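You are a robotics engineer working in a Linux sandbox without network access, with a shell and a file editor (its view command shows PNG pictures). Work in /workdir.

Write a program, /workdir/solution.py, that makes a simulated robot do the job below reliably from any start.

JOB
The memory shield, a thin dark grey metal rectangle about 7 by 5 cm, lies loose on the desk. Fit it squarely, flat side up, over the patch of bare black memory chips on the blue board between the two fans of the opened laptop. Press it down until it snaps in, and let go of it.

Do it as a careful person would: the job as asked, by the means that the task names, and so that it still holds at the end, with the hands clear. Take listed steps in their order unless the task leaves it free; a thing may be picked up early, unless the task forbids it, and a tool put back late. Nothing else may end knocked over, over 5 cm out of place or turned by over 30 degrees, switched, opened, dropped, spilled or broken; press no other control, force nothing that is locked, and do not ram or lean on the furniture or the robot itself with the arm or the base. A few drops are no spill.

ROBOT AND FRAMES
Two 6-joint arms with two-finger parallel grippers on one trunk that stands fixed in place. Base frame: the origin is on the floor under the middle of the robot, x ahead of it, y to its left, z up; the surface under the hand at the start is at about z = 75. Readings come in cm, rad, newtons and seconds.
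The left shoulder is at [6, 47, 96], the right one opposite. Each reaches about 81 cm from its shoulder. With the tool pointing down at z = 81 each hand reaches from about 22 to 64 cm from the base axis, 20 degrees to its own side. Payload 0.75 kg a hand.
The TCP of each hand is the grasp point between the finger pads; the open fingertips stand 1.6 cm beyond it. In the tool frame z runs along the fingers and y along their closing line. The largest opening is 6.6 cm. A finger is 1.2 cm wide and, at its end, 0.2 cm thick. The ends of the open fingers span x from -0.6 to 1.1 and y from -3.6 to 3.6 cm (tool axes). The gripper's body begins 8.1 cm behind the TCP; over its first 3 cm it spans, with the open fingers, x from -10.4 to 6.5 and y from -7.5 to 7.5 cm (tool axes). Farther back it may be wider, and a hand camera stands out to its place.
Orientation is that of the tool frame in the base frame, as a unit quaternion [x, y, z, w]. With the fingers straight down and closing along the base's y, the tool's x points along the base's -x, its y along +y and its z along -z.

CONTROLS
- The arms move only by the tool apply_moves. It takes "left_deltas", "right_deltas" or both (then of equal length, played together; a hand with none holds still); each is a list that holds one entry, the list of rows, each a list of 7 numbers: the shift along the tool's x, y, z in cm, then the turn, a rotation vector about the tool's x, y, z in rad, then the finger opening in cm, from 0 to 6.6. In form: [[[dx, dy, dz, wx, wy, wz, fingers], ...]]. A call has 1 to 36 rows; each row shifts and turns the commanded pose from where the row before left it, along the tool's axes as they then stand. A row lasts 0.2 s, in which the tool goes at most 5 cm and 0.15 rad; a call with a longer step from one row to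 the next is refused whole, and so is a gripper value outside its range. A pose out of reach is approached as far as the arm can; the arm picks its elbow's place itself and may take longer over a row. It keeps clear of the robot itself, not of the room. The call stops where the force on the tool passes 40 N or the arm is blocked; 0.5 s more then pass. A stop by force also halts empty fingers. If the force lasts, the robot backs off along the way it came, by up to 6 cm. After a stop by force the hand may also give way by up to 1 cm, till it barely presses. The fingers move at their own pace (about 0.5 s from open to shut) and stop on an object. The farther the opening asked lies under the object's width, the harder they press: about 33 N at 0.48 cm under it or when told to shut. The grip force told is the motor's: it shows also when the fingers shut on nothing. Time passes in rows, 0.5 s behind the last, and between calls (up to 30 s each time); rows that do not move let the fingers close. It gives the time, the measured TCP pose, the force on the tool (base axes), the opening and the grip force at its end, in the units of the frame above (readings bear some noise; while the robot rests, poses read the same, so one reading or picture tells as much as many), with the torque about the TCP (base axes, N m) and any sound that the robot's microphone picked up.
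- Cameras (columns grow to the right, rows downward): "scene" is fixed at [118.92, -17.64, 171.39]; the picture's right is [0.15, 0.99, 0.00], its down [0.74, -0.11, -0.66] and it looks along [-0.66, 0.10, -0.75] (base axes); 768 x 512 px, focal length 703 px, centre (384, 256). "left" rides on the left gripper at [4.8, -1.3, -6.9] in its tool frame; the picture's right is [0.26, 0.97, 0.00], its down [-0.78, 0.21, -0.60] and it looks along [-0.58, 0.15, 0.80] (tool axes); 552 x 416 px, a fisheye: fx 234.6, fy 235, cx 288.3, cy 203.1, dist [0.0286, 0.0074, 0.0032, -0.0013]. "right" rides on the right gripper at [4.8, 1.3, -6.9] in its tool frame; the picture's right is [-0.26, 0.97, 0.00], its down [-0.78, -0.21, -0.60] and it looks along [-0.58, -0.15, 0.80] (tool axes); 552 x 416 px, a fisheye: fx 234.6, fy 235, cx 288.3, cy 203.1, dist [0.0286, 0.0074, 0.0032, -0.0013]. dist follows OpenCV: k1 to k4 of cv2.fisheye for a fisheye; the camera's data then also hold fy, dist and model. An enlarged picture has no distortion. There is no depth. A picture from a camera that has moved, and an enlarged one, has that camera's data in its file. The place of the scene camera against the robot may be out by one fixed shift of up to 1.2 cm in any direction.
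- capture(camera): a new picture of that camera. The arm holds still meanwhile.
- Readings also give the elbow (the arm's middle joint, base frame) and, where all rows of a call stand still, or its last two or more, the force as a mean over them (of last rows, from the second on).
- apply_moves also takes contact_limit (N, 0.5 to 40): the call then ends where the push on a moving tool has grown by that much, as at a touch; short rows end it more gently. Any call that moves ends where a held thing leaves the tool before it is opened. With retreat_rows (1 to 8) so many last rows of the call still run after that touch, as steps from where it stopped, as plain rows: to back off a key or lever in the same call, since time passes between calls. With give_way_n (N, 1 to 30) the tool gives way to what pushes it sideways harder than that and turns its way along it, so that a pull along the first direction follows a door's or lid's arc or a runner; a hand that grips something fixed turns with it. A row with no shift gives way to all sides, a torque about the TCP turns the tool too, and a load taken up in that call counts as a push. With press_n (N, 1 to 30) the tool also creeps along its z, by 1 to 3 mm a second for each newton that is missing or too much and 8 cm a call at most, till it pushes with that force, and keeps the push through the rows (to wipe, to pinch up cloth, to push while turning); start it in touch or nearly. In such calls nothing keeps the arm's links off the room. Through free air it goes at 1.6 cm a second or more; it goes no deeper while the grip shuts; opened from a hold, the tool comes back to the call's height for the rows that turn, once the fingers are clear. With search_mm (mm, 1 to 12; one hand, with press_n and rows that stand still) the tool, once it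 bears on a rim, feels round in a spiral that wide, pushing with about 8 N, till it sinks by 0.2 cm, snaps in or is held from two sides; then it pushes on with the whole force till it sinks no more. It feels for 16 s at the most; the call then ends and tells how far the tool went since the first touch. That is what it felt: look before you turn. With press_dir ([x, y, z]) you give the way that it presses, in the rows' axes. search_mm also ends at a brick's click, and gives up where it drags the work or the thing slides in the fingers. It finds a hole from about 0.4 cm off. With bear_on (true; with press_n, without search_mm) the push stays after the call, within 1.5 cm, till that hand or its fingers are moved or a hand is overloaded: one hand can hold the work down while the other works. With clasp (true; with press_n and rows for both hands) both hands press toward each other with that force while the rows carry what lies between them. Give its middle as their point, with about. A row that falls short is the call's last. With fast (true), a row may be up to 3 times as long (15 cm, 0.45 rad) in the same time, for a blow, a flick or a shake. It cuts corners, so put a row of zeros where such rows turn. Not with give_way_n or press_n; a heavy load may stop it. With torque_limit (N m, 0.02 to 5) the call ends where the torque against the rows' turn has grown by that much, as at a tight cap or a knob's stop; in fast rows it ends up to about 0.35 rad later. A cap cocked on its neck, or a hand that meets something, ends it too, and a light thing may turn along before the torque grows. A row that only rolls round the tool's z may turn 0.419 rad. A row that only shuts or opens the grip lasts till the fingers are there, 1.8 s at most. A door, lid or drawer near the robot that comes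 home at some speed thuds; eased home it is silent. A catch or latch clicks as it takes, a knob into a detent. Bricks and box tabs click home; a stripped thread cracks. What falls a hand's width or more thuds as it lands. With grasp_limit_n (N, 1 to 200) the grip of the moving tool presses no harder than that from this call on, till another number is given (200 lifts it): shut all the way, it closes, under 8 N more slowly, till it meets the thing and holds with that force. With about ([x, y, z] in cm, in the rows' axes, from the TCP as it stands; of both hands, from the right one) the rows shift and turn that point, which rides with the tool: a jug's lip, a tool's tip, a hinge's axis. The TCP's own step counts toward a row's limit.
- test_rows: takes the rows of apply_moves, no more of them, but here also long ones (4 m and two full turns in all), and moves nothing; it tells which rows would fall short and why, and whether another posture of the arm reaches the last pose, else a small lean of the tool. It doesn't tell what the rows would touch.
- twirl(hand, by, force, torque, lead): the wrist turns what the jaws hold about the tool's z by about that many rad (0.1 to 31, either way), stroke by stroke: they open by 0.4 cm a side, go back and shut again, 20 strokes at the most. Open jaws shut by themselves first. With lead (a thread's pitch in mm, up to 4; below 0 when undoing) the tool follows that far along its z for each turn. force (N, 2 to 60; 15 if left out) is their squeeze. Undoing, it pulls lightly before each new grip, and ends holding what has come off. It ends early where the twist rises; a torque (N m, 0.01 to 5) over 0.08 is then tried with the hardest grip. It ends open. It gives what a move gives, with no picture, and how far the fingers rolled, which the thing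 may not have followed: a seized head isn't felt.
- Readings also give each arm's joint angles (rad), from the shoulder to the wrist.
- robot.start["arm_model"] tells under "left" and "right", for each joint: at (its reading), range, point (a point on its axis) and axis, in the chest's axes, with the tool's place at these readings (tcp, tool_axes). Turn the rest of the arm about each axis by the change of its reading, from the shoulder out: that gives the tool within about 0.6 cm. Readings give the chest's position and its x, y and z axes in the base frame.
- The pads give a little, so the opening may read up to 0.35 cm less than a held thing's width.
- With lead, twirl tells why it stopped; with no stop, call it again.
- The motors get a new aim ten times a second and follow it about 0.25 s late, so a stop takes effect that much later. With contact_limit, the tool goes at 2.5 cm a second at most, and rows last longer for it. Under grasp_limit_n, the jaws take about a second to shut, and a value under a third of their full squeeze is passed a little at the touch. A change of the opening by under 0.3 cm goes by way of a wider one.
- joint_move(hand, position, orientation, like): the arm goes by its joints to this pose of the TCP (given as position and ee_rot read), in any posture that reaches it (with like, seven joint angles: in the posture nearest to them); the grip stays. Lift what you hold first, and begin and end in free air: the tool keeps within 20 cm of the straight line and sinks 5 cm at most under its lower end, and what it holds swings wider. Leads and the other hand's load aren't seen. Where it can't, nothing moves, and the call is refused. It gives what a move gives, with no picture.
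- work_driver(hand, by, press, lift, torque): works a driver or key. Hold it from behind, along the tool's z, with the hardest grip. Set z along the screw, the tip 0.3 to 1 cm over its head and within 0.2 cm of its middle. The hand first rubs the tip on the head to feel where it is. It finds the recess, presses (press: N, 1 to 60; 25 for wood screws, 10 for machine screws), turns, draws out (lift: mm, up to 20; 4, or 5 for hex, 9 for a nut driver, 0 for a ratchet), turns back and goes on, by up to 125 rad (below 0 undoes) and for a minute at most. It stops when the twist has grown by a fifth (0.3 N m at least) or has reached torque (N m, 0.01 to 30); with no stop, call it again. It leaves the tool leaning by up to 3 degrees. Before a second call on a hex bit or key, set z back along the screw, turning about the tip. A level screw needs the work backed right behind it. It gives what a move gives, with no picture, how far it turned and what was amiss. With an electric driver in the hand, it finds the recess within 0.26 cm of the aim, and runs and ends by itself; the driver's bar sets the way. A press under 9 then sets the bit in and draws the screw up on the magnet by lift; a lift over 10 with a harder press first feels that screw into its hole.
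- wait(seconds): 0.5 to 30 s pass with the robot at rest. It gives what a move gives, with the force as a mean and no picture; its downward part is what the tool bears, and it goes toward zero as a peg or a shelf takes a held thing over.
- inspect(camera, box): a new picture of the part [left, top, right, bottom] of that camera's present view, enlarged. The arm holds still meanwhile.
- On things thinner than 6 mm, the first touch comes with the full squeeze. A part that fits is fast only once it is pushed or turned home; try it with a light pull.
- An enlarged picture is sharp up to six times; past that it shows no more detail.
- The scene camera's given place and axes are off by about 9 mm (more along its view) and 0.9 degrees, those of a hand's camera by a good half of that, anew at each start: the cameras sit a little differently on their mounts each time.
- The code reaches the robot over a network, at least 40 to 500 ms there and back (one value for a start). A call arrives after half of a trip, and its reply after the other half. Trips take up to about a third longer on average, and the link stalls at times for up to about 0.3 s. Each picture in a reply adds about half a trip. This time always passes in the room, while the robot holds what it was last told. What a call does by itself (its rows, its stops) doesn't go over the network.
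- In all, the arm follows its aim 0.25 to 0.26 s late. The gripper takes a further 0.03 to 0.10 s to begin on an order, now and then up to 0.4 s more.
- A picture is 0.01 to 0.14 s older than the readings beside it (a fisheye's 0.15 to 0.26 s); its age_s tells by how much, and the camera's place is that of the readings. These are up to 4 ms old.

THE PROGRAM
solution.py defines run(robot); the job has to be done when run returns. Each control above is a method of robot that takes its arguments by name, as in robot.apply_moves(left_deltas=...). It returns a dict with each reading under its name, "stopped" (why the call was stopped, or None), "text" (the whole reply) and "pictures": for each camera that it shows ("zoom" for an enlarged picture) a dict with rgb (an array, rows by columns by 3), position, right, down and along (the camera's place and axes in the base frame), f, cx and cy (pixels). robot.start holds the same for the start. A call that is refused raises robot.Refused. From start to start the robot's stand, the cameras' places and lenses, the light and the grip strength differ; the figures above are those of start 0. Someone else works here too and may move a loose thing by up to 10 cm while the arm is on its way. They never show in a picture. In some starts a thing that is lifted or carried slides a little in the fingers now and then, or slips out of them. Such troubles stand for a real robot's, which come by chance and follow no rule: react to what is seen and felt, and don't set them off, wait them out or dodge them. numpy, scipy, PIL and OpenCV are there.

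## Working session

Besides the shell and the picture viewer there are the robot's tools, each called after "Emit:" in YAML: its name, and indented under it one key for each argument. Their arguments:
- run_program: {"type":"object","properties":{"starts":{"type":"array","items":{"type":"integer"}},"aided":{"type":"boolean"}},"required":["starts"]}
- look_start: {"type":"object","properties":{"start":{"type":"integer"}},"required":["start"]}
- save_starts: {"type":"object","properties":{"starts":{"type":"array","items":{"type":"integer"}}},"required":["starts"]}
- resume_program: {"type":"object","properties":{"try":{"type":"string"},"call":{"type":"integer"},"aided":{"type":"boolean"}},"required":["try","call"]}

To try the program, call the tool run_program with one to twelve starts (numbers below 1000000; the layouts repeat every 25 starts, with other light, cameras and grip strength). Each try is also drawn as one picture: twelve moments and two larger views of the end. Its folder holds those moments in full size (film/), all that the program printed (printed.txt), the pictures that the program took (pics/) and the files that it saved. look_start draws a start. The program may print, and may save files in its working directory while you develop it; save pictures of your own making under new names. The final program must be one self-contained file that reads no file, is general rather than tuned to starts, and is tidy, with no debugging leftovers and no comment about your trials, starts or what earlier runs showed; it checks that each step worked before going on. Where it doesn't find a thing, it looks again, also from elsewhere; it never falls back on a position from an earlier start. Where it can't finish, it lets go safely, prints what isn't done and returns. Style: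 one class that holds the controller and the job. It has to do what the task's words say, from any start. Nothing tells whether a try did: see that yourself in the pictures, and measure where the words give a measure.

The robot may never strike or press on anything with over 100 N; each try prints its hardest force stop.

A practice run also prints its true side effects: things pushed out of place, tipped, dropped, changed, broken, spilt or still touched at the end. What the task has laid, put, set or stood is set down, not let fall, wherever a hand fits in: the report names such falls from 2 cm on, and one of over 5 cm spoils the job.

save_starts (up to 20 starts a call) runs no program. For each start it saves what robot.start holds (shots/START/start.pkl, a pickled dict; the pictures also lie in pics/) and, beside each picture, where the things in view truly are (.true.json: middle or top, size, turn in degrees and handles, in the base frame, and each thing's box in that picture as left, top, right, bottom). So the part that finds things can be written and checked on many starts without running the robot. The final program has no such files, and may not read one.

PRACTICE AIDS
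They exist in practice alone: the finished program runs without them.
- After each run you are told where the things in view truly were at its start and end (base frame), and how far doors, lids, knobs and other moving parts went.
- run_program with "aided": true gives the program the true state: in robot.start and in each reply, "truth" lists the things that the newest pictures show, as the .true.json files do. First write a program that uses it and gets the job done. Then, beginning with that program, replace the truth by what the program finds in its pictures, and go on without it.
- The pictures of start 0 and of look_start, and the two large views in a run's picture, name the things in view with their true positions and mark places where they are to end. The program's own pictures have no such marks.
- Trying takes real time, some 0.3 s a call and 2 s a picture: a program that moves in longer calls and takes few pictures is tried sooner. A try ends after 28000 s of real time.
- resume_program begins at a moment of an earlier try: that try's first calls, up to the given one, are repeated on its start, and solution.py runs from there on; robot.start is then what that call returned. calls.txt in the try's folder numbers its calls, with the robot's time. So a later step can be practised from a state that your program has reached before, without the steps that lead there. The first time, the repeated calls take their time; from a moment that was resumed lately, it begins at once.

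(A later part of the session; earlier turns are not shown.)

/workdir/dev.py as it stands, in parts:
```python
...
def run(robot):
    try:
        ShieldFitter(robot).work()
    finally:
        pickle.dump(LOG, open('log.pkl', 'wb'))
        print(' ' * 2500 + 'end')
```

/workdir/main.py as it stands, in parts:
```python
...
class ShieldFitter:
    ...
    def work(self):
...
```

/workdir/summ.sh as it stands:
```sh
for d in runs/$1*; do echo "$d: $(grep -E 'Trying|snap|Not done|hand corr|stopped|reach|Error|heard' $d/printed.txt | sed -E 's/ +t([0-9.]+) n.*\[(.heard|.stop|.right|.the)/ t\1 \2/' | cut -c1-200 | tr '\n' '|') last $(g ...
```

View /workdir/start0/pics/000_scene.png

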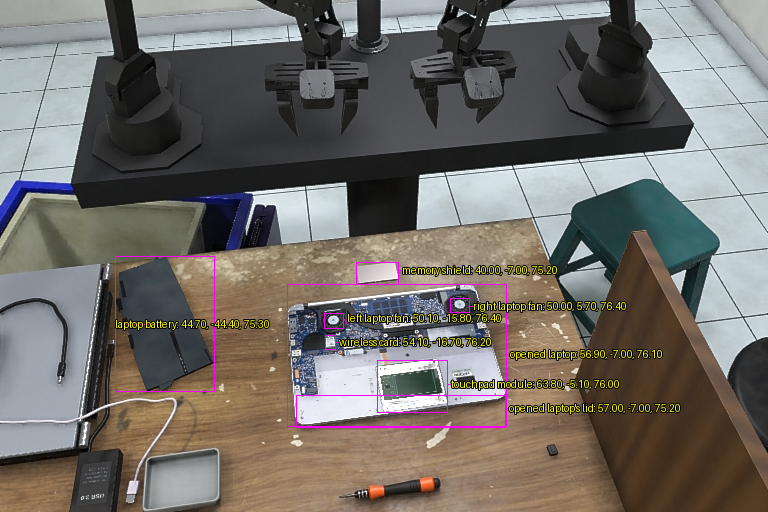

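```bash
cd /workdir && bash summ.sh 018; sed -n '/== pick/,$p' runs/018_start21/printed.txt | cut -c1-260 | head -70; cat runs/018_start21/calls.txt | tail -12 | cut -c1-250; ls runs/018_start21/film runs/018_start21/pics | tail -40
```

```text
runs/018_start15:   hand corr [ 0.53 -0.   -0.14][ 0. -0.  0.]| t79.2 'heard: snap']|The shield is snapped in over the memory chips.| last  [-0.    0.03  0.54][0.1 0.  0.1] tips/shie lay-steps 3
runs/018_start16:   hand corr [ 0.68 -0.    0.37][ 0. -0.  0.]| t84.3 'heard: snap']|The shield is snapped in over the memory chips.| last  [-0.    0.03  0.51][ 0.1 -0.  -0.2] tips/s lay-steps 4
runs/018_start17:   hand corr [0.19 0.   0.73][ 0. -0.  0.]| t100.3 'heard: snap']|The shield is snapped in over the memory chips.| last  [-0.    0.02  0.47][0.  0.  0.3] tips/shie lay-steps 12
runs/018_start18: Trying again: the memory chips were lost from sight.|Trying again: the memory chips were not found.|  hand corr [ 0.79 -0.   -1.98][ 0. -0.  0.]| t98.5 'heard: snap']|The shield is snapped in over the memory chips.| last  [-0.01  0.03  0.55][ 0.1  0.  -0.1] tips/s lay-steps 5
runs/018_start19:   hand corr [-0.08  0.    0.51][ 0. -0.  0.]| t91.7 'heard: snap']|The shield is snapped in over the memory chips.| last  [0.01 0.03 0.52][0.1 0.  0.5] tips/shield  lay-steps 12
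runs/018_start20:   hand corr [-0.37 -0.   -1.02][ 0. -0.  0.]| t84.9 'heard: snap']|The shield is snapped in over the memory chips.| last  [0.02 0.04 0.54][ 0.1 -0.   1.2] tips/shie lay-steps 5
runs/018_start21:   hand corr [ 0.22 -0.    0.21][ 0. -0.  0.]|Trying again: the shield is not between the fingers.| t65.1 'stopped in row 1 (right hand): the held thing left the tool; the commanded pose is now the measured one']|    raise Trouble(f"the arm was stopped ({self.state['stopped']})")|<run_path>.Trouble: the arm was stopped (stopped in row 1 (right hand): the held thing left the tool; the commanded pose is now the measured one)| last  [-8.55 -0.66  2.78][0.7 0.9 1.3] tips/shie lay-steps 1
runs/018_start22:   hand corr [-0.71 -0.   -0.38][ 0. -0.  0.]| t79.3 'heard: snap']|The shield is snapped in over the memory chips.| last  [0.03 0.04 0.54][ 0.1 -0.   0.8] tips/shie lay-steps 8
runs/018_start23:  t46.2 'stopped in row 8 (right hand): the held thing left the tool; the commanded pose is now the measured one']|Trying again: the arm was stopped (stopped in row 8 (right hand): the held thing left the tool; the commanded pose is now the measured one).|  hand corr [-0.44 -0.   -0.48][ 0. -0.  0.]| t109.5 'heard: snap']|The shield is snapped in over the memory chips.| last  [0.01 0.01 0.48][-0.  -0.   0.3] tips/shie lay-steps 5
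runs/018_start24:   hand corr [ 0.04 -0.   -0.05][ 0. -0.  0.]| t76.7 'heard: snap']|The shield is snapped in over the memory chips.| last  [0.01 0.02 0.49][ 0.1 -0.   0.3] tips/shie lay-steps 4
== pick
   t30.2 n6 lag [-0.26  0.31 -0.17] at [34.82, -1.71, 81.61] F [-10.1, -14.5, 3.3] w 6.59 0.0 
     fit_shield [1. 1. 1. 1.]
  shield/seat [-8.76 -0.47 -0.11][0.5 1.  0.4] tips/shield [-0.06 -0.29  4.36][-1.1 -0.7 -0.3] tipz 4.25
   t32.4 n3 lag [-0.18 -0.13 -0.57] at [34.78, -0.99, 79.94] F [-1.6, -1.8, 4.0] w 6.59 0.1 
     fit_shield [1. 1. 1. 1.]
  shield/seat [-8.87 -0.51 -0.1 ][0.7 1.  0.3] tips/shield [-0.04  0.51  2.69][ 0.4 -0.4  0.1] tipz 2.6
   t34.4 n3 lag [-0.08 -0.15 -0.44] at [34.68, -0.97, 79.81] F [-5.2, -6.7, 2.6] w 5.78 0.0 
   t36.1 n4 lag [-0.12 -0.2  -0.51] at [34.89, -1.4, 78.82] F [-4.2, -6.2, 4.5] w 5.78 0.0 
     fit_shield [1. 1. 1. 1.]
  shield/seat [-8.91 -0.54 -0.1 ][0.7 0.9 0.4] tips/shield [0.04 0.09 1.57][-0.4  0.2  0. ] tipz 1.47
== touch_down
   t38.1 n2 lag [-0.24 -0.28 -0.61] at [35.01, -1.32, 78.68] F [-0.6, 0.9, 5.4] w 5.78 0.1 
   t39.4 n2 lag [-0.26 -0.25 -0.64] at [35.03, -1.35, 78.46] F [-0.2, 0.5, 5.1] w 5.78 0.0 
   t40.6 n2 lag [-0.13 -0.03 -0.39] at [34.9, -1.57, 77.96] F [-8.7, -13.4, 3.4] w 5.78 0.1 
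   t41.9 n2 lag [-0.07  0.06 -0.24] at [34.84, -1.66, 77.56] F [-9.9, -13.1, 3.7] w 5.78 0.0 
   t43.1 n2 lag [-0.03  0.08 -0.26] at [34.8, -1.68, 77.34] F [-7.5, -12.6, 5.2] w 5.78 0.1 
   t44.4 n2 lag [-0.09  0.02 -0.38] at [34.86, -1.62, 77.21] F [-6.5, -8.7, 5.0] w 5.78 0.1 
   t45.6 n2 lag [-0.14 -0.13 -0.52] at [34.91, -1.47, 77.1] F [1.3, 0.8, 4.1] w 5.78 0.2 
   t46.8 n2 lag [-0.1  -0.08 -0.51] at [34.87, -1.52, 76.84] F [-3.3, -5.3, 5.0] w 5.78 0.1 
   t48.1 n2 lag [-0.19 -0.16 -0.58] at [34.96, -1.44, 76.67] F [-0.8, -0.1, 5.3] w 5.78 0.2 
   t49.3 n2 lag [-0.2  -0.15 -0.79] at [34.97, -1.45, 76.63] F [-8.2, -9.4, 8.4] w 5.76 0.0 
   t50.5 n2 lag [-0.24 -0.18 -1.04] at [35.01, -1.42, 76.63] F [-3.5, -4.5, 12.2] w 5.75 0.0 
   t51.7 n2 lag [-0.24 -0.17 -1.27] at [35.01, -1.43, 76.61] F [-6.7, -10.0, 15.5] w 5.75 0.1 
   t53.0 n2 lag [-0.25 -0.18 -1.52] at [35.02, -1.42, 76.61] F [-9.0, -14.0, 15.8] w 5.74 0.0 
   t54.0 n1 lag [-0.02  0.15  0.53] at [35.0, -1.42, 76.63] F [1.0, 3.3, -1.8] w 5.75 0.1 
     fit_shield [1. 1. 1. 1.]
  shield/seat [-9.   -0.58 -0.1 ][0.7 1.  0.5] tips/shield [ 0.15  0.07 -0.62][-0.5  0.2 -0.4] tipz -0.72
   t57.4 n3 lag [0.02 0.15 0.5 ] at [34.96, -1.42, 76.66] F [3.1, 3.7, 0.4] w 3.9 10.1 
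   t59.8 n8 lag [-0.15 -0.08 -0.65] at [34.92, -1.52, 79.64] F [-2.9, -5.0, 4.6] w 3.9 9.1 
     fit_shield [1. 1. 1. 1.]
  shield/seat [-8.55 -0.66  2.78][0.7 0.9 1.3] tips/shield [-0.22  0.06 -0.5 ][-0.5  0.2 -0.8] tipz 2.28
  hand corr [ 0.22 -0.    0.21][ 0. -0.  0.]
== lay
   t62.8 n7 lag [ 0.1   0.04 -0.22] at [43.2, -0.62, 78.73] F [-18.1, -18.8, 1.8] w 3.16 0.1 
     fit_board 149
Trying again: the shield is not between the fingers.
== let_go
   t65.1 n9 lag [0. 0. 0.] at [43.2, -0.61, 78.75] F [-8.3, -9.3, -1.0] w 3.16 0.1 ['stopped in row 1 (right hand): the held thing left the tool; the commanded pose is now the measured one']
                                                                                                                                                                                                                                                                    
Traceback (most recent call last):
  File "solution.py", line 610, in work
    self.lay()
    ~~~~~~~~^^
  File "solution.py", line 642, in g
    r = f(self, *a, **k)
  File "solution.py", line 549, in lay
    self.watch_held(self.watch_board())
    ~~~~~~~~~~~~~~~^^^^^^^^^^^^^^^^^^^^
  File "solution.py", line 455, in watch_held
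    raise Trouble("the shield is not between the fingers")
<run_path>.Trouble: the shield is not between the fingers

During handling of the above exception, another exception occurred:

Traceback (most recent call last):
  File "solution.py", line 678, in run
    ShieldFitter(robot).work()
    ~~~~~~~~~~~~~~~~~~~~~~~~^^
  File "solution.py", line 619, in work
    self.let_go()
    ~~~~~~~~~~~^^
  File "solution.py", line 642, in g
    r = f(self, *a, **k)
  File "solution.py", line 597, in let_go
    self.rise(3)
30 49.3 s apply_moves
31 50.5 s apply_moves
32 51.7 s apply_moves
33 53.0 s apply_moves
34 54.0 s apply_moves
35 54.3 s inspect
36 57.4 s apply_moves
37 59.8 s apply_moves
38 60.2 s inspect
39 62.8 s apply_moves
40 63.1 s inspect
41 65.1 s apply_moves
06_42s.png
07_48s.png
08_54s.png
09_60s.png
10_65s.png
11_65s.png

runs/018_start21/pics:
000_left.json
000_left.png
000_right.json
000_right.png
000_scene.json
000_scene.png
002_scene.json
002_scene.png
005_right.json
005_right.png
006_zoom.json
006_zoom.png
008_zoom.json
008_zoom.png
011_zoom.json
011_zoom.png
015_right.json
015_right.png
016_zoom.json
016_zoom.png
019_zoom.json
019_zoom.png
021_zoom.json
021_zoom.png
025_zoom.json
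025_zoom.png
043_zoom.json
043_zoom.png
047_zoom.json
047_zoom.png
049_zoom.json
049_zoom.png
```

View /workdir/runs/018_start21/film.png

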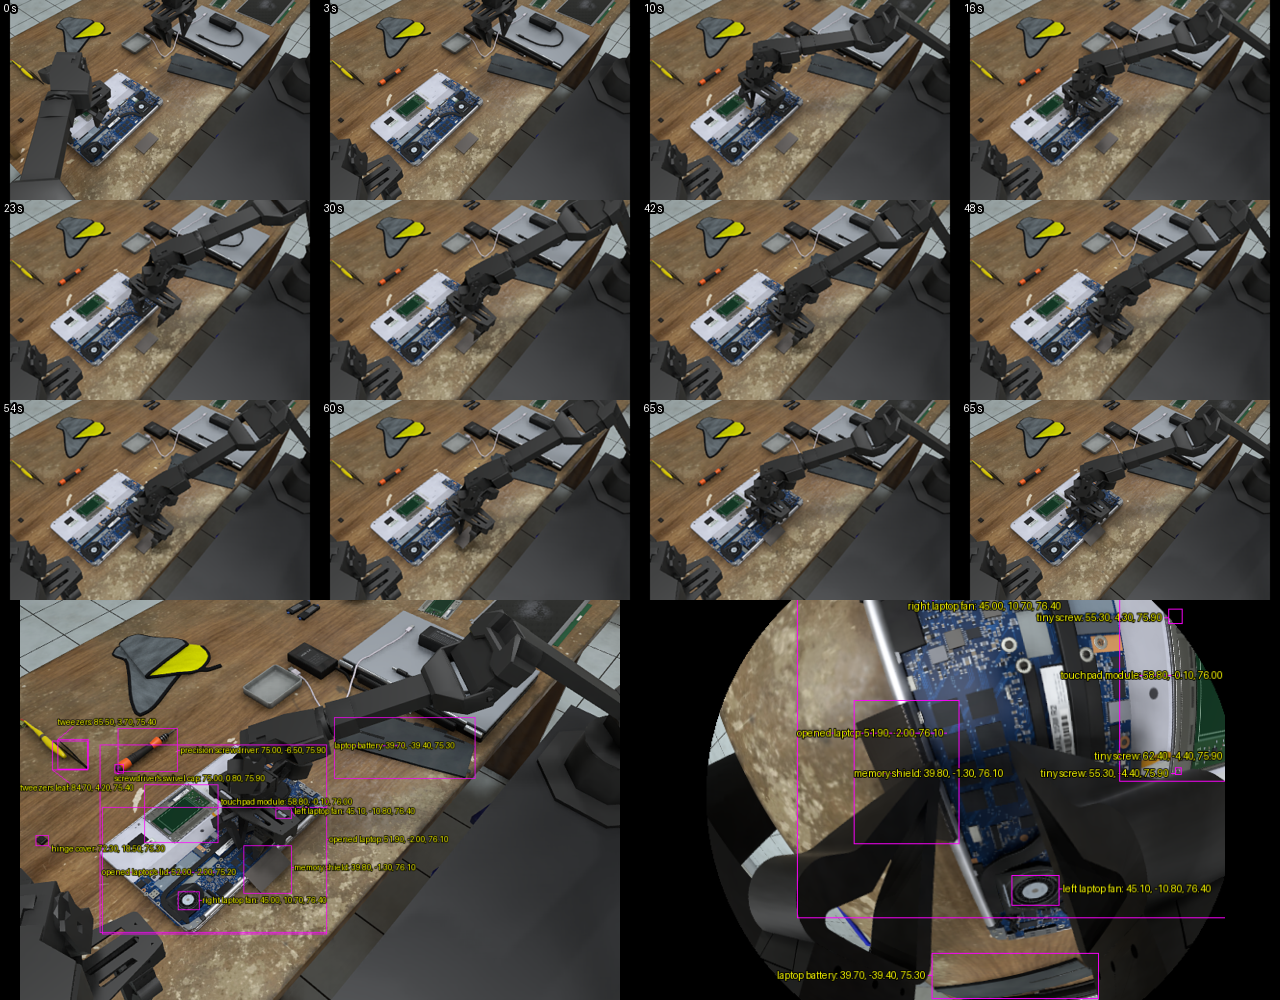

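```bash
cd /workdir && sed -n '1,/== lay/p' runs/018_start18/printed.txt | cut -c1-220 | head -70; echo; sed -n '/== pick/,/== lay/p' runs/018_start23/printed.txt | cut -c1-260 | head -70
```

```text
== study_seat
     search_seat (0.77, '[45.5  -0.5  76.13][0. 0. 0.]')
   t9.0 n21 lag [-0.12  0.18 -0.34] at [45.62, -1.27, 85.06] F [-20.3, -21.6, -0.2] w 6.58 0.0 
     search_seat (0.61, '[44.01 -0.22 76.13][ 0.  0. -3.]')
     fit_seat 0.98
   t12.8 n10 lag [-0.04 -0.13 -0.42] at [44.15, -1.66, 80.81] F [-14.1, -14.1, 2.8] w 6.58 0.1 
     fit_seat 0.0
Trying again: the memory chips were lost from sight.
== let_go
   t15.5 n9 lag [-0.12 -0.07 -0.49] at [44.23, -1.72, 83.88] F [-16.4, -16.6, 0.1] w 6.58 0.1 
   t16.6 n3 lag [-0.12 -0.08 -0.47] at [44.23, -1.71, 83.86] F [-14.5, -14.8, 1.9] w 6.58 0.1 
== study_seat
     search_seat (0.43, '[45.3  -0.6  76.13][0. 0. 0.]')
   t21.2 n12 lag [-0.24 -0.18 -0.73] at [38.12, -8.48, 84.96] F [0.7, 1.9, 6.0] w 6.58 0.1 
     search_seat (0.4, '[44.13 -1.3  76.13][ 0.  0. -6.]')
   t25.8 n15 lag [-0.04 -0.2  -0.61] at [44.8, -20.56, 84.58] F [-5.6, -2.7, 2.9] w 6.58 0.0 
     search_seat (0.27, '[ 50.3  -15.12  76.13][ 0.  0. 45.]')
   t31.2 n19 lag [-0.25  0.02 -0.27] at [32.21, 3.2, 84.37] F [-10.8, -20.1, -0.6] w 6.58 0.1 
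     search_seat (0.27, '[40.79  5.53 76.13][0. 0. 6.]')
Trying again: the memory chips were not found.
== let_go
   t34.4 n8 lag [-0.12  0.18 -0.29] at [32.08, 3.04, 87.39] F [-11.1, -20.4, -0.5] w 6.58 0.1 
   t35.6 n3 lag [-0.13  0.17 -0.3 ] at [32.09, 3.05, 87.4] F [-11.1, -18.6, -1.0] w 6.58 0.0 
== study_seat
     search_seat (0.8, '[45.5  -0.5  76.13][0. 0. 0.]')
   t39.9 n11 lag [ 0.11 -0.23 -0.23] at [45.26, -0.69, 84.63] F [-22.3, -22.7, -0.5] w 6.58 0.1 
     search_seat (0.58, '[44.01 -0.32 76.13][ 0.  0. -3.]')
     fit_seat 0.99
   t43.9 n10 lag [ 0.03 -0.2  -0.47] at [44.28, -1.99, 80.98] F [-11.6, -12.3, 3.5] w 6.58 0.0 
     fit_seat 0.98
   t45.3 n3 lag [-0.24 -0.01 -0.68] at [44.59, -2.04, 79.02] F [4.2, 2.1, 5.1] w 6.58 0.1 
     fit_seat 0.82
  seat [44.29 -1.02 74.71][ 3.9  2.2 -3.8] tips [ 0.2  -0.12  2.81][ 0.3 -0.2  0.1] 216
== find_shield
   t47.9 n8 lag [-0.1  -0.03 -0.25] at [44.45, -2.02, 79.78] F [-17.8, -18.0, 2.3] w 6.58 0.2 
   t51.4 n14 lag [-0.12 -0.08 -0.58] at [35.35, -3.29, 86.56] F [-0.8, -3.1, 5.2] w 6.58 0.0 
     search_shield [(0.48, '[35.03 -1.26 74.3 ][ 3.9  2.2 -3.8]'), (0.31, '[21.56  7.49 75.39][ 4.7 -1.2 83.1]'), (0.16, '[23.4  12.81 75.69][ 3.7  2.4 -9.8]')]
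     search_shield [(0.27, '[35.17 -1.35 75.49][ 3.9  2.2 -3.8]'), (0.23, '[23.66  6.96 76.47][ 4.7 -1.2 83.1]'), (0.15, '[ 22.04 -12.95  75.16][ 4.7 -1.2 83.1]')]
     fit_shield [1. 1. 1. 1.]
== pick
   t56.9 n6 lag [ 0.07  0.27 -0.52] at [35.37, -3.13, 80.0] F [-8.0, -11.5, 4.0] w 6.58 0.0 
     fit_shield [0. 0. 0. 0.]
     fit_shield [1. 1. 1. 1.]
  shield/seat [-8.65 -1.58 -0.96][-0.5  0.4 -0.9] tips/shield [-0.37 -0.28  4.47][-0.8  0.4  0.4] tipz 3.51
   t58.5 n3 lag [ 0.12  0.16 -0.37] at [35.67, -2.81, 77.66] F [-8.8, -12.6, 4.9] w 6.58 0.1 
     fit_shield [1. 1. 1. 1.]
  shield/seat [-8.46 -1.68 -0.98][-0.5  0.5 -1.2] tips/shield [-0.16  0.04  2.15][-0.4 -0.1  0.5] tipz 1.17
   t60.2 n3 lag [ 0.05 -0.04 -0.39] at [35.74, -2.61, 77.68] F [-2.4, -1.8, 4.3] w 5.78 0.1 
   t61.4 n3 lag [ 0.01 -0.03 -0.42] at [35.86, -2.89, 77.06] F [-11.7, -13.2, 3.9] w 5.78 0.0 
     fit_shield [1. 1. 1. 1.]
  shield/seat [-8.41 -1.72 -0.97][-0.6  0.4 -1.2] tips/shield [ 0.02 -0.02  1.56][-0.2  0.1  0.1] tipz 0.59
== touch_down
   t62.6 n2 lag [-0.02 -0.05 -0.66] at [35.89, -2.87, 77.05] F [-12.7, -13.1, 7.5] w 5.81 1.0 
   t63.6 n2 lag [-0.04 -0.06 -0.91] at [35.91, -2.86, 77.05] F [-9.4, -12.5, 11.0] w 5.87 1.2 
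   t64.6 n2 lag [-0.06 -0.11 -1.15] at [35.93, -2.81, 77.04] F [-11.2, -15.0, 15.1] w 5.85 1.8 
   t65.6 n2 lag [-0.08 -0.12 -1.39] at [35.95, -2.8, 77.04] F [-12.4, -18.4, 17.7] w 5.92 3.0 
   t66.4 n1 lag [0.14 0.23 0.64] at [35.94, -2.83, 77.07] F [-1.6, -2.3, 0.5] w 5.86 1.0 
     fit_shield [1. 1. 1. 1.]
  shield/seat [-8.43 -1.71 -0.97][-0.7  0.5 -1.4] tips/shield [0.11 0.04 1.57][0.1 0.1 0.2] tipz 0.6
   t68.8 n3 lag [0.06 0.23 0.58] at [36.02, -2.83, 77.13] F [-3.8, -6.4, 0.1] w 3.89 9.6 
   t71.0 n8 lag [-0.12 -0.15 -0.48] at [35.99, -2.77, 80.02] F [-6.8, -8.2, 3.0] w 3.89 10.0 
     fit_shield [0.   0.33 1.   0.83]
     fit_shield [1.   0.23 0.67 1.  ]
     fit_shield [1. 1. 1. 1.]
  shield/seat [-7.59 -1.37  2.  ][-0.4  0.5 -0.9] tips/shield [-0.8  -0.04  1.54][ 0.1 -0.  -0.6] tipz 3.54
  hand corr [ 0.79 -0.   -1.98][ 0. -0.  0.]
== lay

== pick
   t25.5 n6 lag [-0.04  0.12 -0.5 ] at [34.38, -3.09, 80.88] F [-8.8, -12.8, 2.7] w 6.61 0.0 
     fit_shield [1. 1. 1. 1.]
  shield/seat [-8.61 -1.54 -0.93][-0.4  0.  -0.1] tips/shield [-0.27 -0.2   4.22][-0.7  0.2  0.4] tipz 3.29
   t27.0 n3 lag [-0.25 -0.17 -0.7 ] at [34.85, -2.65, 79.15] F [1.4, 2.5, 4.9] w 6.61 0.0 
     fit_shield [1. 1. 1. 1.]
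  shield/seat [-8.58 -1.53 -0.91][-0.2  0.2 -0.2] tips/shield [0.21 0.3  2.49][ 0.4 -0.6  0.3] tipz 1.58
   t28.7 n3 lag [-0.23 -0.1  -0.51] at [34.83, -2.72, 78.96] F [-3.6, -4.5, 4.6] w 5.79 0.1 
   t29.9 n3 lag [-0.27 -0.16 -0.7 ] at [34.68, -2.86, 78.37] F [-5.3, -4.9, 4.4] w 5.79 0.1 
     fit_shield [1. 1. 1. 1.]
  shield/seat [-8.54 -1.57 -0.91][-0.3  0.1 -0.2] tips/shield [0.02 0.1  1.7 ][ 0.   0.1 -0.1] tipz 0.79
== touch_down
   t31.2 n2 lag [-0.2  -0.06 -0.53] at [34.61, -2.96, 77.95] F [-3.5, -4.9, 4.8] w 5.79 0.0 
   t32.2 n2 lag [-0.2  -0.06 -0.55] at [34.61, -2.96, 77.72] F [-4.5, -5.3, 5.0] w 5.79 0.1 
   t33.2 n2 lag [-0.25 -0.16 -0.73] at [34.66, -2.86, 77.66] F [0.2, 1.9, 4.7] w 5.79 0.0 
   t34.2 n2 lag [-0.22 -0.04 -0.56] at [34.63, -2.98, 77.24] F [-4.3, -5.0, 4.5] w 5.79 0.2 
   t35.2 n2 lag [-0.2  -0.06 -0.57] at [34.61, -2.96, 77.0] F [-3.3, -5.6, 5.1] w 5.79 0.1 
   t36.2 n2 lag [-0.23 -0.05 -0.61] at [34.64, -2.97, 76.79] F [-4.7, -6.2, 6.1] w 5.79 0.1 
   t37.2 n2 lag [-0.25 -0.06 -0.84] at [34.66, -2.96, 76.78] F [-4.9, -6.6, 10.0] w 5.75 0.1 
   t38.3 n2 lag [-0.3  -0.08 -1.06] at [34.71, -2.94, 76.75] F [0.1, -2.0, 15.3] w 5.72 0.0 
   t39.3 n2 lag [-0.31 -0.09 -1.3 ] at [34.72, -2.93, 76.74] F [-2.5, -5.5, 16.8] w 5.71 0.0 
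   t40.3 n2 lag [-0.33 -0.11 -1.55] at [34.74, -2.91, 76.74] F [-4.1, -7.3, 21.6] w 5.66 0.2 
   t41.1 n1 lag [-0.07  0.23  0.47] at [34.69, -2.92, 76.76] F [0.5, 1.1, 0.7] w 5.75 0.0 
     fit_shield [1. 1. 1. 1.]
  shield/seat [-8.49 -1.56 -0.88][-0.2  0.2 -0.3] tips/shield [0.04 0.02 0.06][-0.4  0.5 -0.9] tipz -0.82
   t44.0 n3 lag [-0.05  0.12  0.4 ] at [34.67, -2.81, 76.83] F [5.7, 7.2, -0.5] w 3.9 9.8 
   t46.2 n8 lag [0. 0. 0.] at [34.48, -2.83, 79.73] F [4.5, 6.0, -1.4] w 3.21 0.0 ['stopped in row 8 (right hand): the held thing left the tool; the commanded pose is now the measured one']
Trying again: the arm was stopped (stopped in row 8 (right hand): the held thing left the tool; the commanded pose is now the measured one).
== let_go
   t48.4 n8 lag [-0.09 -0.2  -0.91] at [34.57, -2.63, 83.64] F [-10.8, -13.7, 0.4] w 3.21 0.0 
   t50.0 n3 lag [-0.17 -0.16 -0.94] at [34.65, -2.67, 83.67] F [-7.9, -11.4, 1.6] w 6.61 0.0 
== find_shield
   t52.1 n7 lag [-0.19 -0.31 -1.22] at [34.67, -2.52, 83.95] F [-4.1, -7.4, 2.8] w 6.61 0.0 
   t54.5 n9 lag [-0.15 -0.17 -1.05] at [34.69, -5.17, 87.41] F [-2.3, -4.4, 3.5] w 6.61 0.0 
     search_shield [(0.49, '[33.84 -1.76 75.32][ 0.6  1.6 -0.1]'), (0.28, '[20.79  5.45 75.75][ 1.7  0.8 83.9]'), (0.26, '[21.56 -5.42 75.61][ -0.6   1.7 -81.1]')]
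     search_shield [(0.39, '[33.97 -1.87 76.5 ][ 0.6  1.6 -0.1]'), (0.25, '[22.26 -5.23 76.78][ -0.6   1.7 -81.1]'), (0.23, '[22.49  5.04 76.89][ 1.6  0.8 80.9]')]
     fit_shield [1. 1. 1. 1.]
== pick
   t59.5 n6 lag [-0.23  0.02 -0.9 ] at [34.21, -2.89, 81.01] F [-8.0, -13.8, 3.7] w 6.61 0.1 
     fit_shield [1. 1. 1. 1.]
  shield/seat [-9.19 -1.33 -0.94][-0.3 -0.1  4.3] tips/shield [ 0.1  -0.2   4.35][-0.  -0.  -0.1] tipz 3.42
   t61.0 n3 lag [-0.3  -0.15 -1.03] at [34.19, -2.53, 79.09] F [-1.8, -4.6, 5.3] w 6.61 0.0 
     fit_shield [1. 1. 1. 1.]
  shield/seat [-9.17 -1.4  -0.92][-0.2  0.1  4.2] tips/shield [0.12 0.24 2.42][ 0.2 -0.3 -0.1] tipz 1.5
   t63.4 n3 lag [-0.18 -0.21 -0.89] at [34.07, -2.47, 78.95] F [-3.6, -5.0, 3.0] w 6.0 0.2 
   t64.7 n3 lag [-0.07 -0.31 -0.97] at [33.97, -2.66, 78.27] F [-9.6, -14.6, 3.2] w 5.8 0.0 
     fit_shield [1. 1. 1. 1.]
  shield/seat [-9.13 -1.38 -0.91][-0.2  0.   4.2] tips/shield [-0.14  0.08  1.58][-0.2  0.3  0.1] tipz 0.67
== touch_down
   t66.0 n2 lag [-0.11 -0.3  -1.04] at [34.01, -2.67, 78.09] F [-1.5, -2.4, 4.3] w 5.8 0.1 
   t67.0 n2 lag [-0.14 -0.34 -1.19] at [34.04, -2.63, 77.99] F [-2.3, -4.3, 5.6] w 5.8 0.1 
   t68.0 n2 lag [-0.12 -0.32 -1.09] at [34.03, -2.65, 77.65] F [-4.4, -5.1, 5.0] w 5.8 0.0 
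   t69.0 n2 lag [-0.17 -0.34 -1.21] at [34.08, -2.63, 77.52] F [-0.8, -2.2, 5.7] w 5.8 0.1 
   t70.0 n2 lag [-0.21 -0.36 -1.27] at [34.12, -2.61, 77.33] F [1.0, -0.5, 4.5] w 5.8 0.0 
   t71.1 n2 lag [-0.18 -0.34 -1.3 ] at [34.09, -2.63, 77.11] F [-1.5, -0.7, 5.8] w 5.8 0.0 
   t72.1 n2 lag [-0.18 -0.33 -1.2 ] at [34.09, -2.64, 76.77] F [-1.4, -3.3, 5.8] w 5.8 0.1 
   t73.1 n2 lag [-0.21 -0.34 -1.44] at [34.12, -2.63, 76.76] F [-2.7, -3.6, 11.1] w 5.78 0.0 
   t74.1 n2 lag [-0.22 -0.34 -1.69] at [34.13, -2.63, 76.76] F [-4.4, -4.2, 13.4] w 5.73 0.0 
   t75.1 n2 lag [-0.27 -0.35 -1.93] at [34.18, -2.62, 76.75] F [-8.1, -9.2, 15.8] w 5.73 0.1 
   t76.1 n2 lag [-0.29 -0.35 -2.16] at [34.2, -2.61, 76.74] F [-7.3, -10.5, 19.2] w 5.74 0.1 
   t76.9 n1 lag [-0.03 -0.01 -0.15] at [34.15, -2.62, 76.76] F [-1.3, -0.1, 0.9] w 5.77 0.0 
     fit_shield [1. 1. 1. 1.]
  shield/seat [-9.08 -1.43 -0.9 ][-0.3  0.2  4.2] tips/shield [0.04 0.16 0.07][-0.2 -0.1 -0. ] tipz -0.84
   t79.8 n3 lag [-0.04  0.   -0.16] at [34.16, -2.63, 76.77] F [0.6, 0.1, 0.1] w 3.9 9.7 
   t82.0 n8 lag [-0.26 -0.28 -1.3 ] at [34.17, -2.69, 79.77] F [-0.1, 1.9, 4.8] w 3.9 10.3 
     fit_shield [0.3  0.13 1.   0.97]
     fit_shield [1. 1. 1. 1.]
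  shield/seat [-9.53 -1.47  2.09][-0.3 -0.1  4.9] tips/shield [0.44 0.13 0.09][-0.   0.1 -0.2] tipz 2.18
  hand corr [-0.44 -0.   -0.48][ 0. -0.  0.]
== lay
```

```bash
cd /workdir && ls runs/018_start21 runs/018_start21/film; python3 -c "
import cv2,numpy as np
a=cv2.imread('runs/018_start21/film/11_65s.png'); b=cv2.imread('runs/018_start21/pics/049_zoom.png'); print(a.shape,b.shape)
h=600
cv2.imwrite('v/a.png',np.hstack([cv2.resize(a,(int(a.shape[1]*h/a.shape[0]),h)),cv2.resize(b,(int(b.shape[1]*h/b.shape[0]),h))]))"
```

```text
runs/018_start21:
calls.txt
film
film.png
log.pkl
pics
printed.txt
solution.py

runs/018_start21/film:
00_0s.png
01_3s.png
02_10s.png
03_16s.png
04_23s.png
05_30s.png
06_42s.png
07_48s.png
08_54s.png
09_60s.png
10_65s.png
11_65s.png
(400, 640, 3) (552, 552, 3)
```

View /workdir/v/a.png

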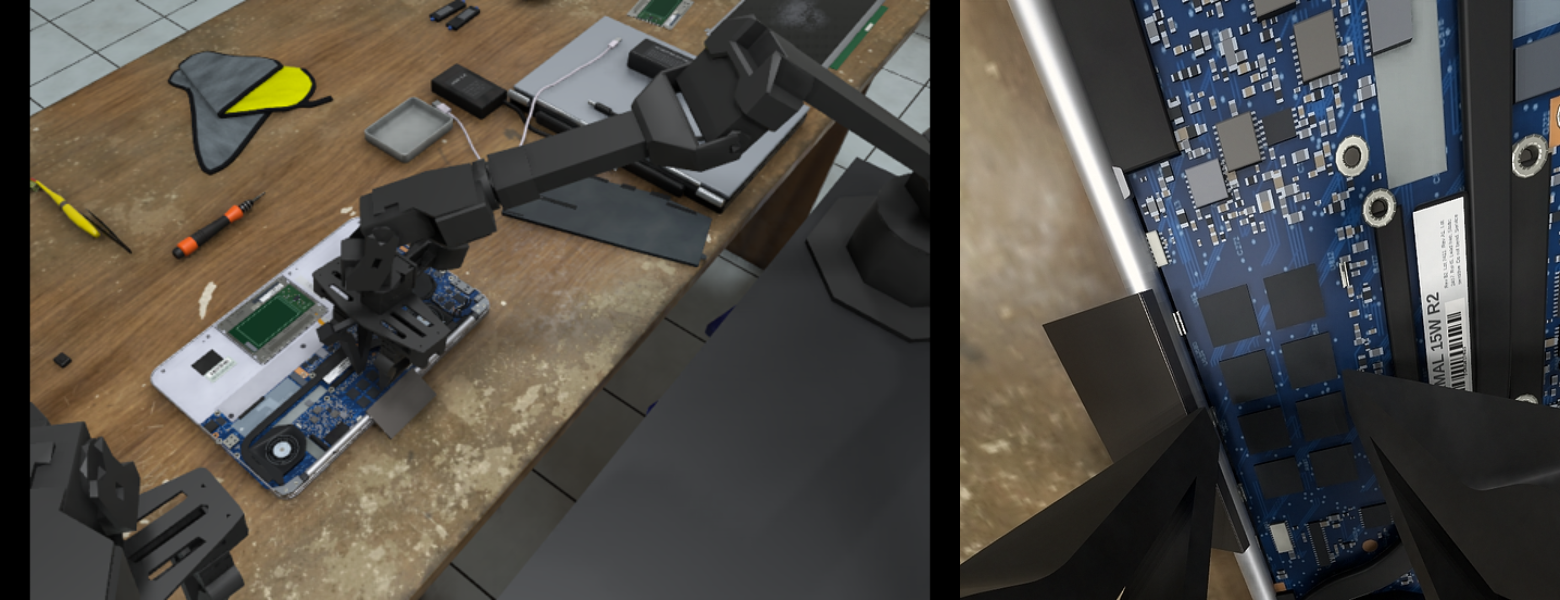

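```bash
cd /workdir && python3 - <<'EOF'
d=open('dev.py').read()
d=d.replace("t = {e['name']: e for e in rep.get('truth') or []}","t = rep.get('truth') or []\n    t = t.get('things', []) if isinstance(t, dict) else t\n    t = {e['name']: e for e in t}")
d=d.replace("np.array(s['middle']) - np.array(l['middle']) - (-8.2, 1.0, 0), s.get('turn'), 'laptop', l['middle'])","np.array(s['centre']) - np.array(l['centre']) - (-8.2, 1.0, 0), s.get('yaw'), 'tilt', s.get('tilt'), 'laptop', l['centre'])")
d=d.replace("    print(str(robot.start.get('truth'))[:400])\n","").replace("ShieldFitter(robot).work()","ShieldFitter(_Spy(robot)).work()")
d=d.replace("print(' ' * 2500 + 'end')","print(' ' * 1600 + 'end')")
open('dev.py','w').write(d)
EOF
cat > mk.sh <<'EOF'
# usage: mk.sh [x-range for an injected drop]
if [ -n "$1" ]; then (cat vis.py main.py dev.py inj.py; echo "XR = ($1)") > solution.py; else cat vis.py main.py dev.py > solution.py; fi
python3 -m pyflakes solution.py 2>/dev/null; python3 -c "import ast;ast.parse(open('solution.py').read())"
EOF
cat > summ.sh <<'EOF'
for d in runs/$1*; do echo "$d: $(grep -E 'INJECT|Setback|Trying|snap|Not done|hand corr|stopped|reach|Error|heard|== pull' $d/printed.txt | sed -E 's/ +t([0-9.]+) n.*\[(.heard|.stop|.right|.the)/ t\1 \2/; s/\[ 0. .0.  0.\]//; s/The shield is snapped.*/OK/' | cut -c1-110 | tr '\n' '|') last $(grep shield/seat $d/printed.txt | tail -1 | cut -c14-50) lay $(sed -n '/== lay/,/== press/p' $d/printed.txt | grep -c fit_board)"; done
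EOF
bash mk.sh "-5.8,-3.2"
```

```text
(no output)
```

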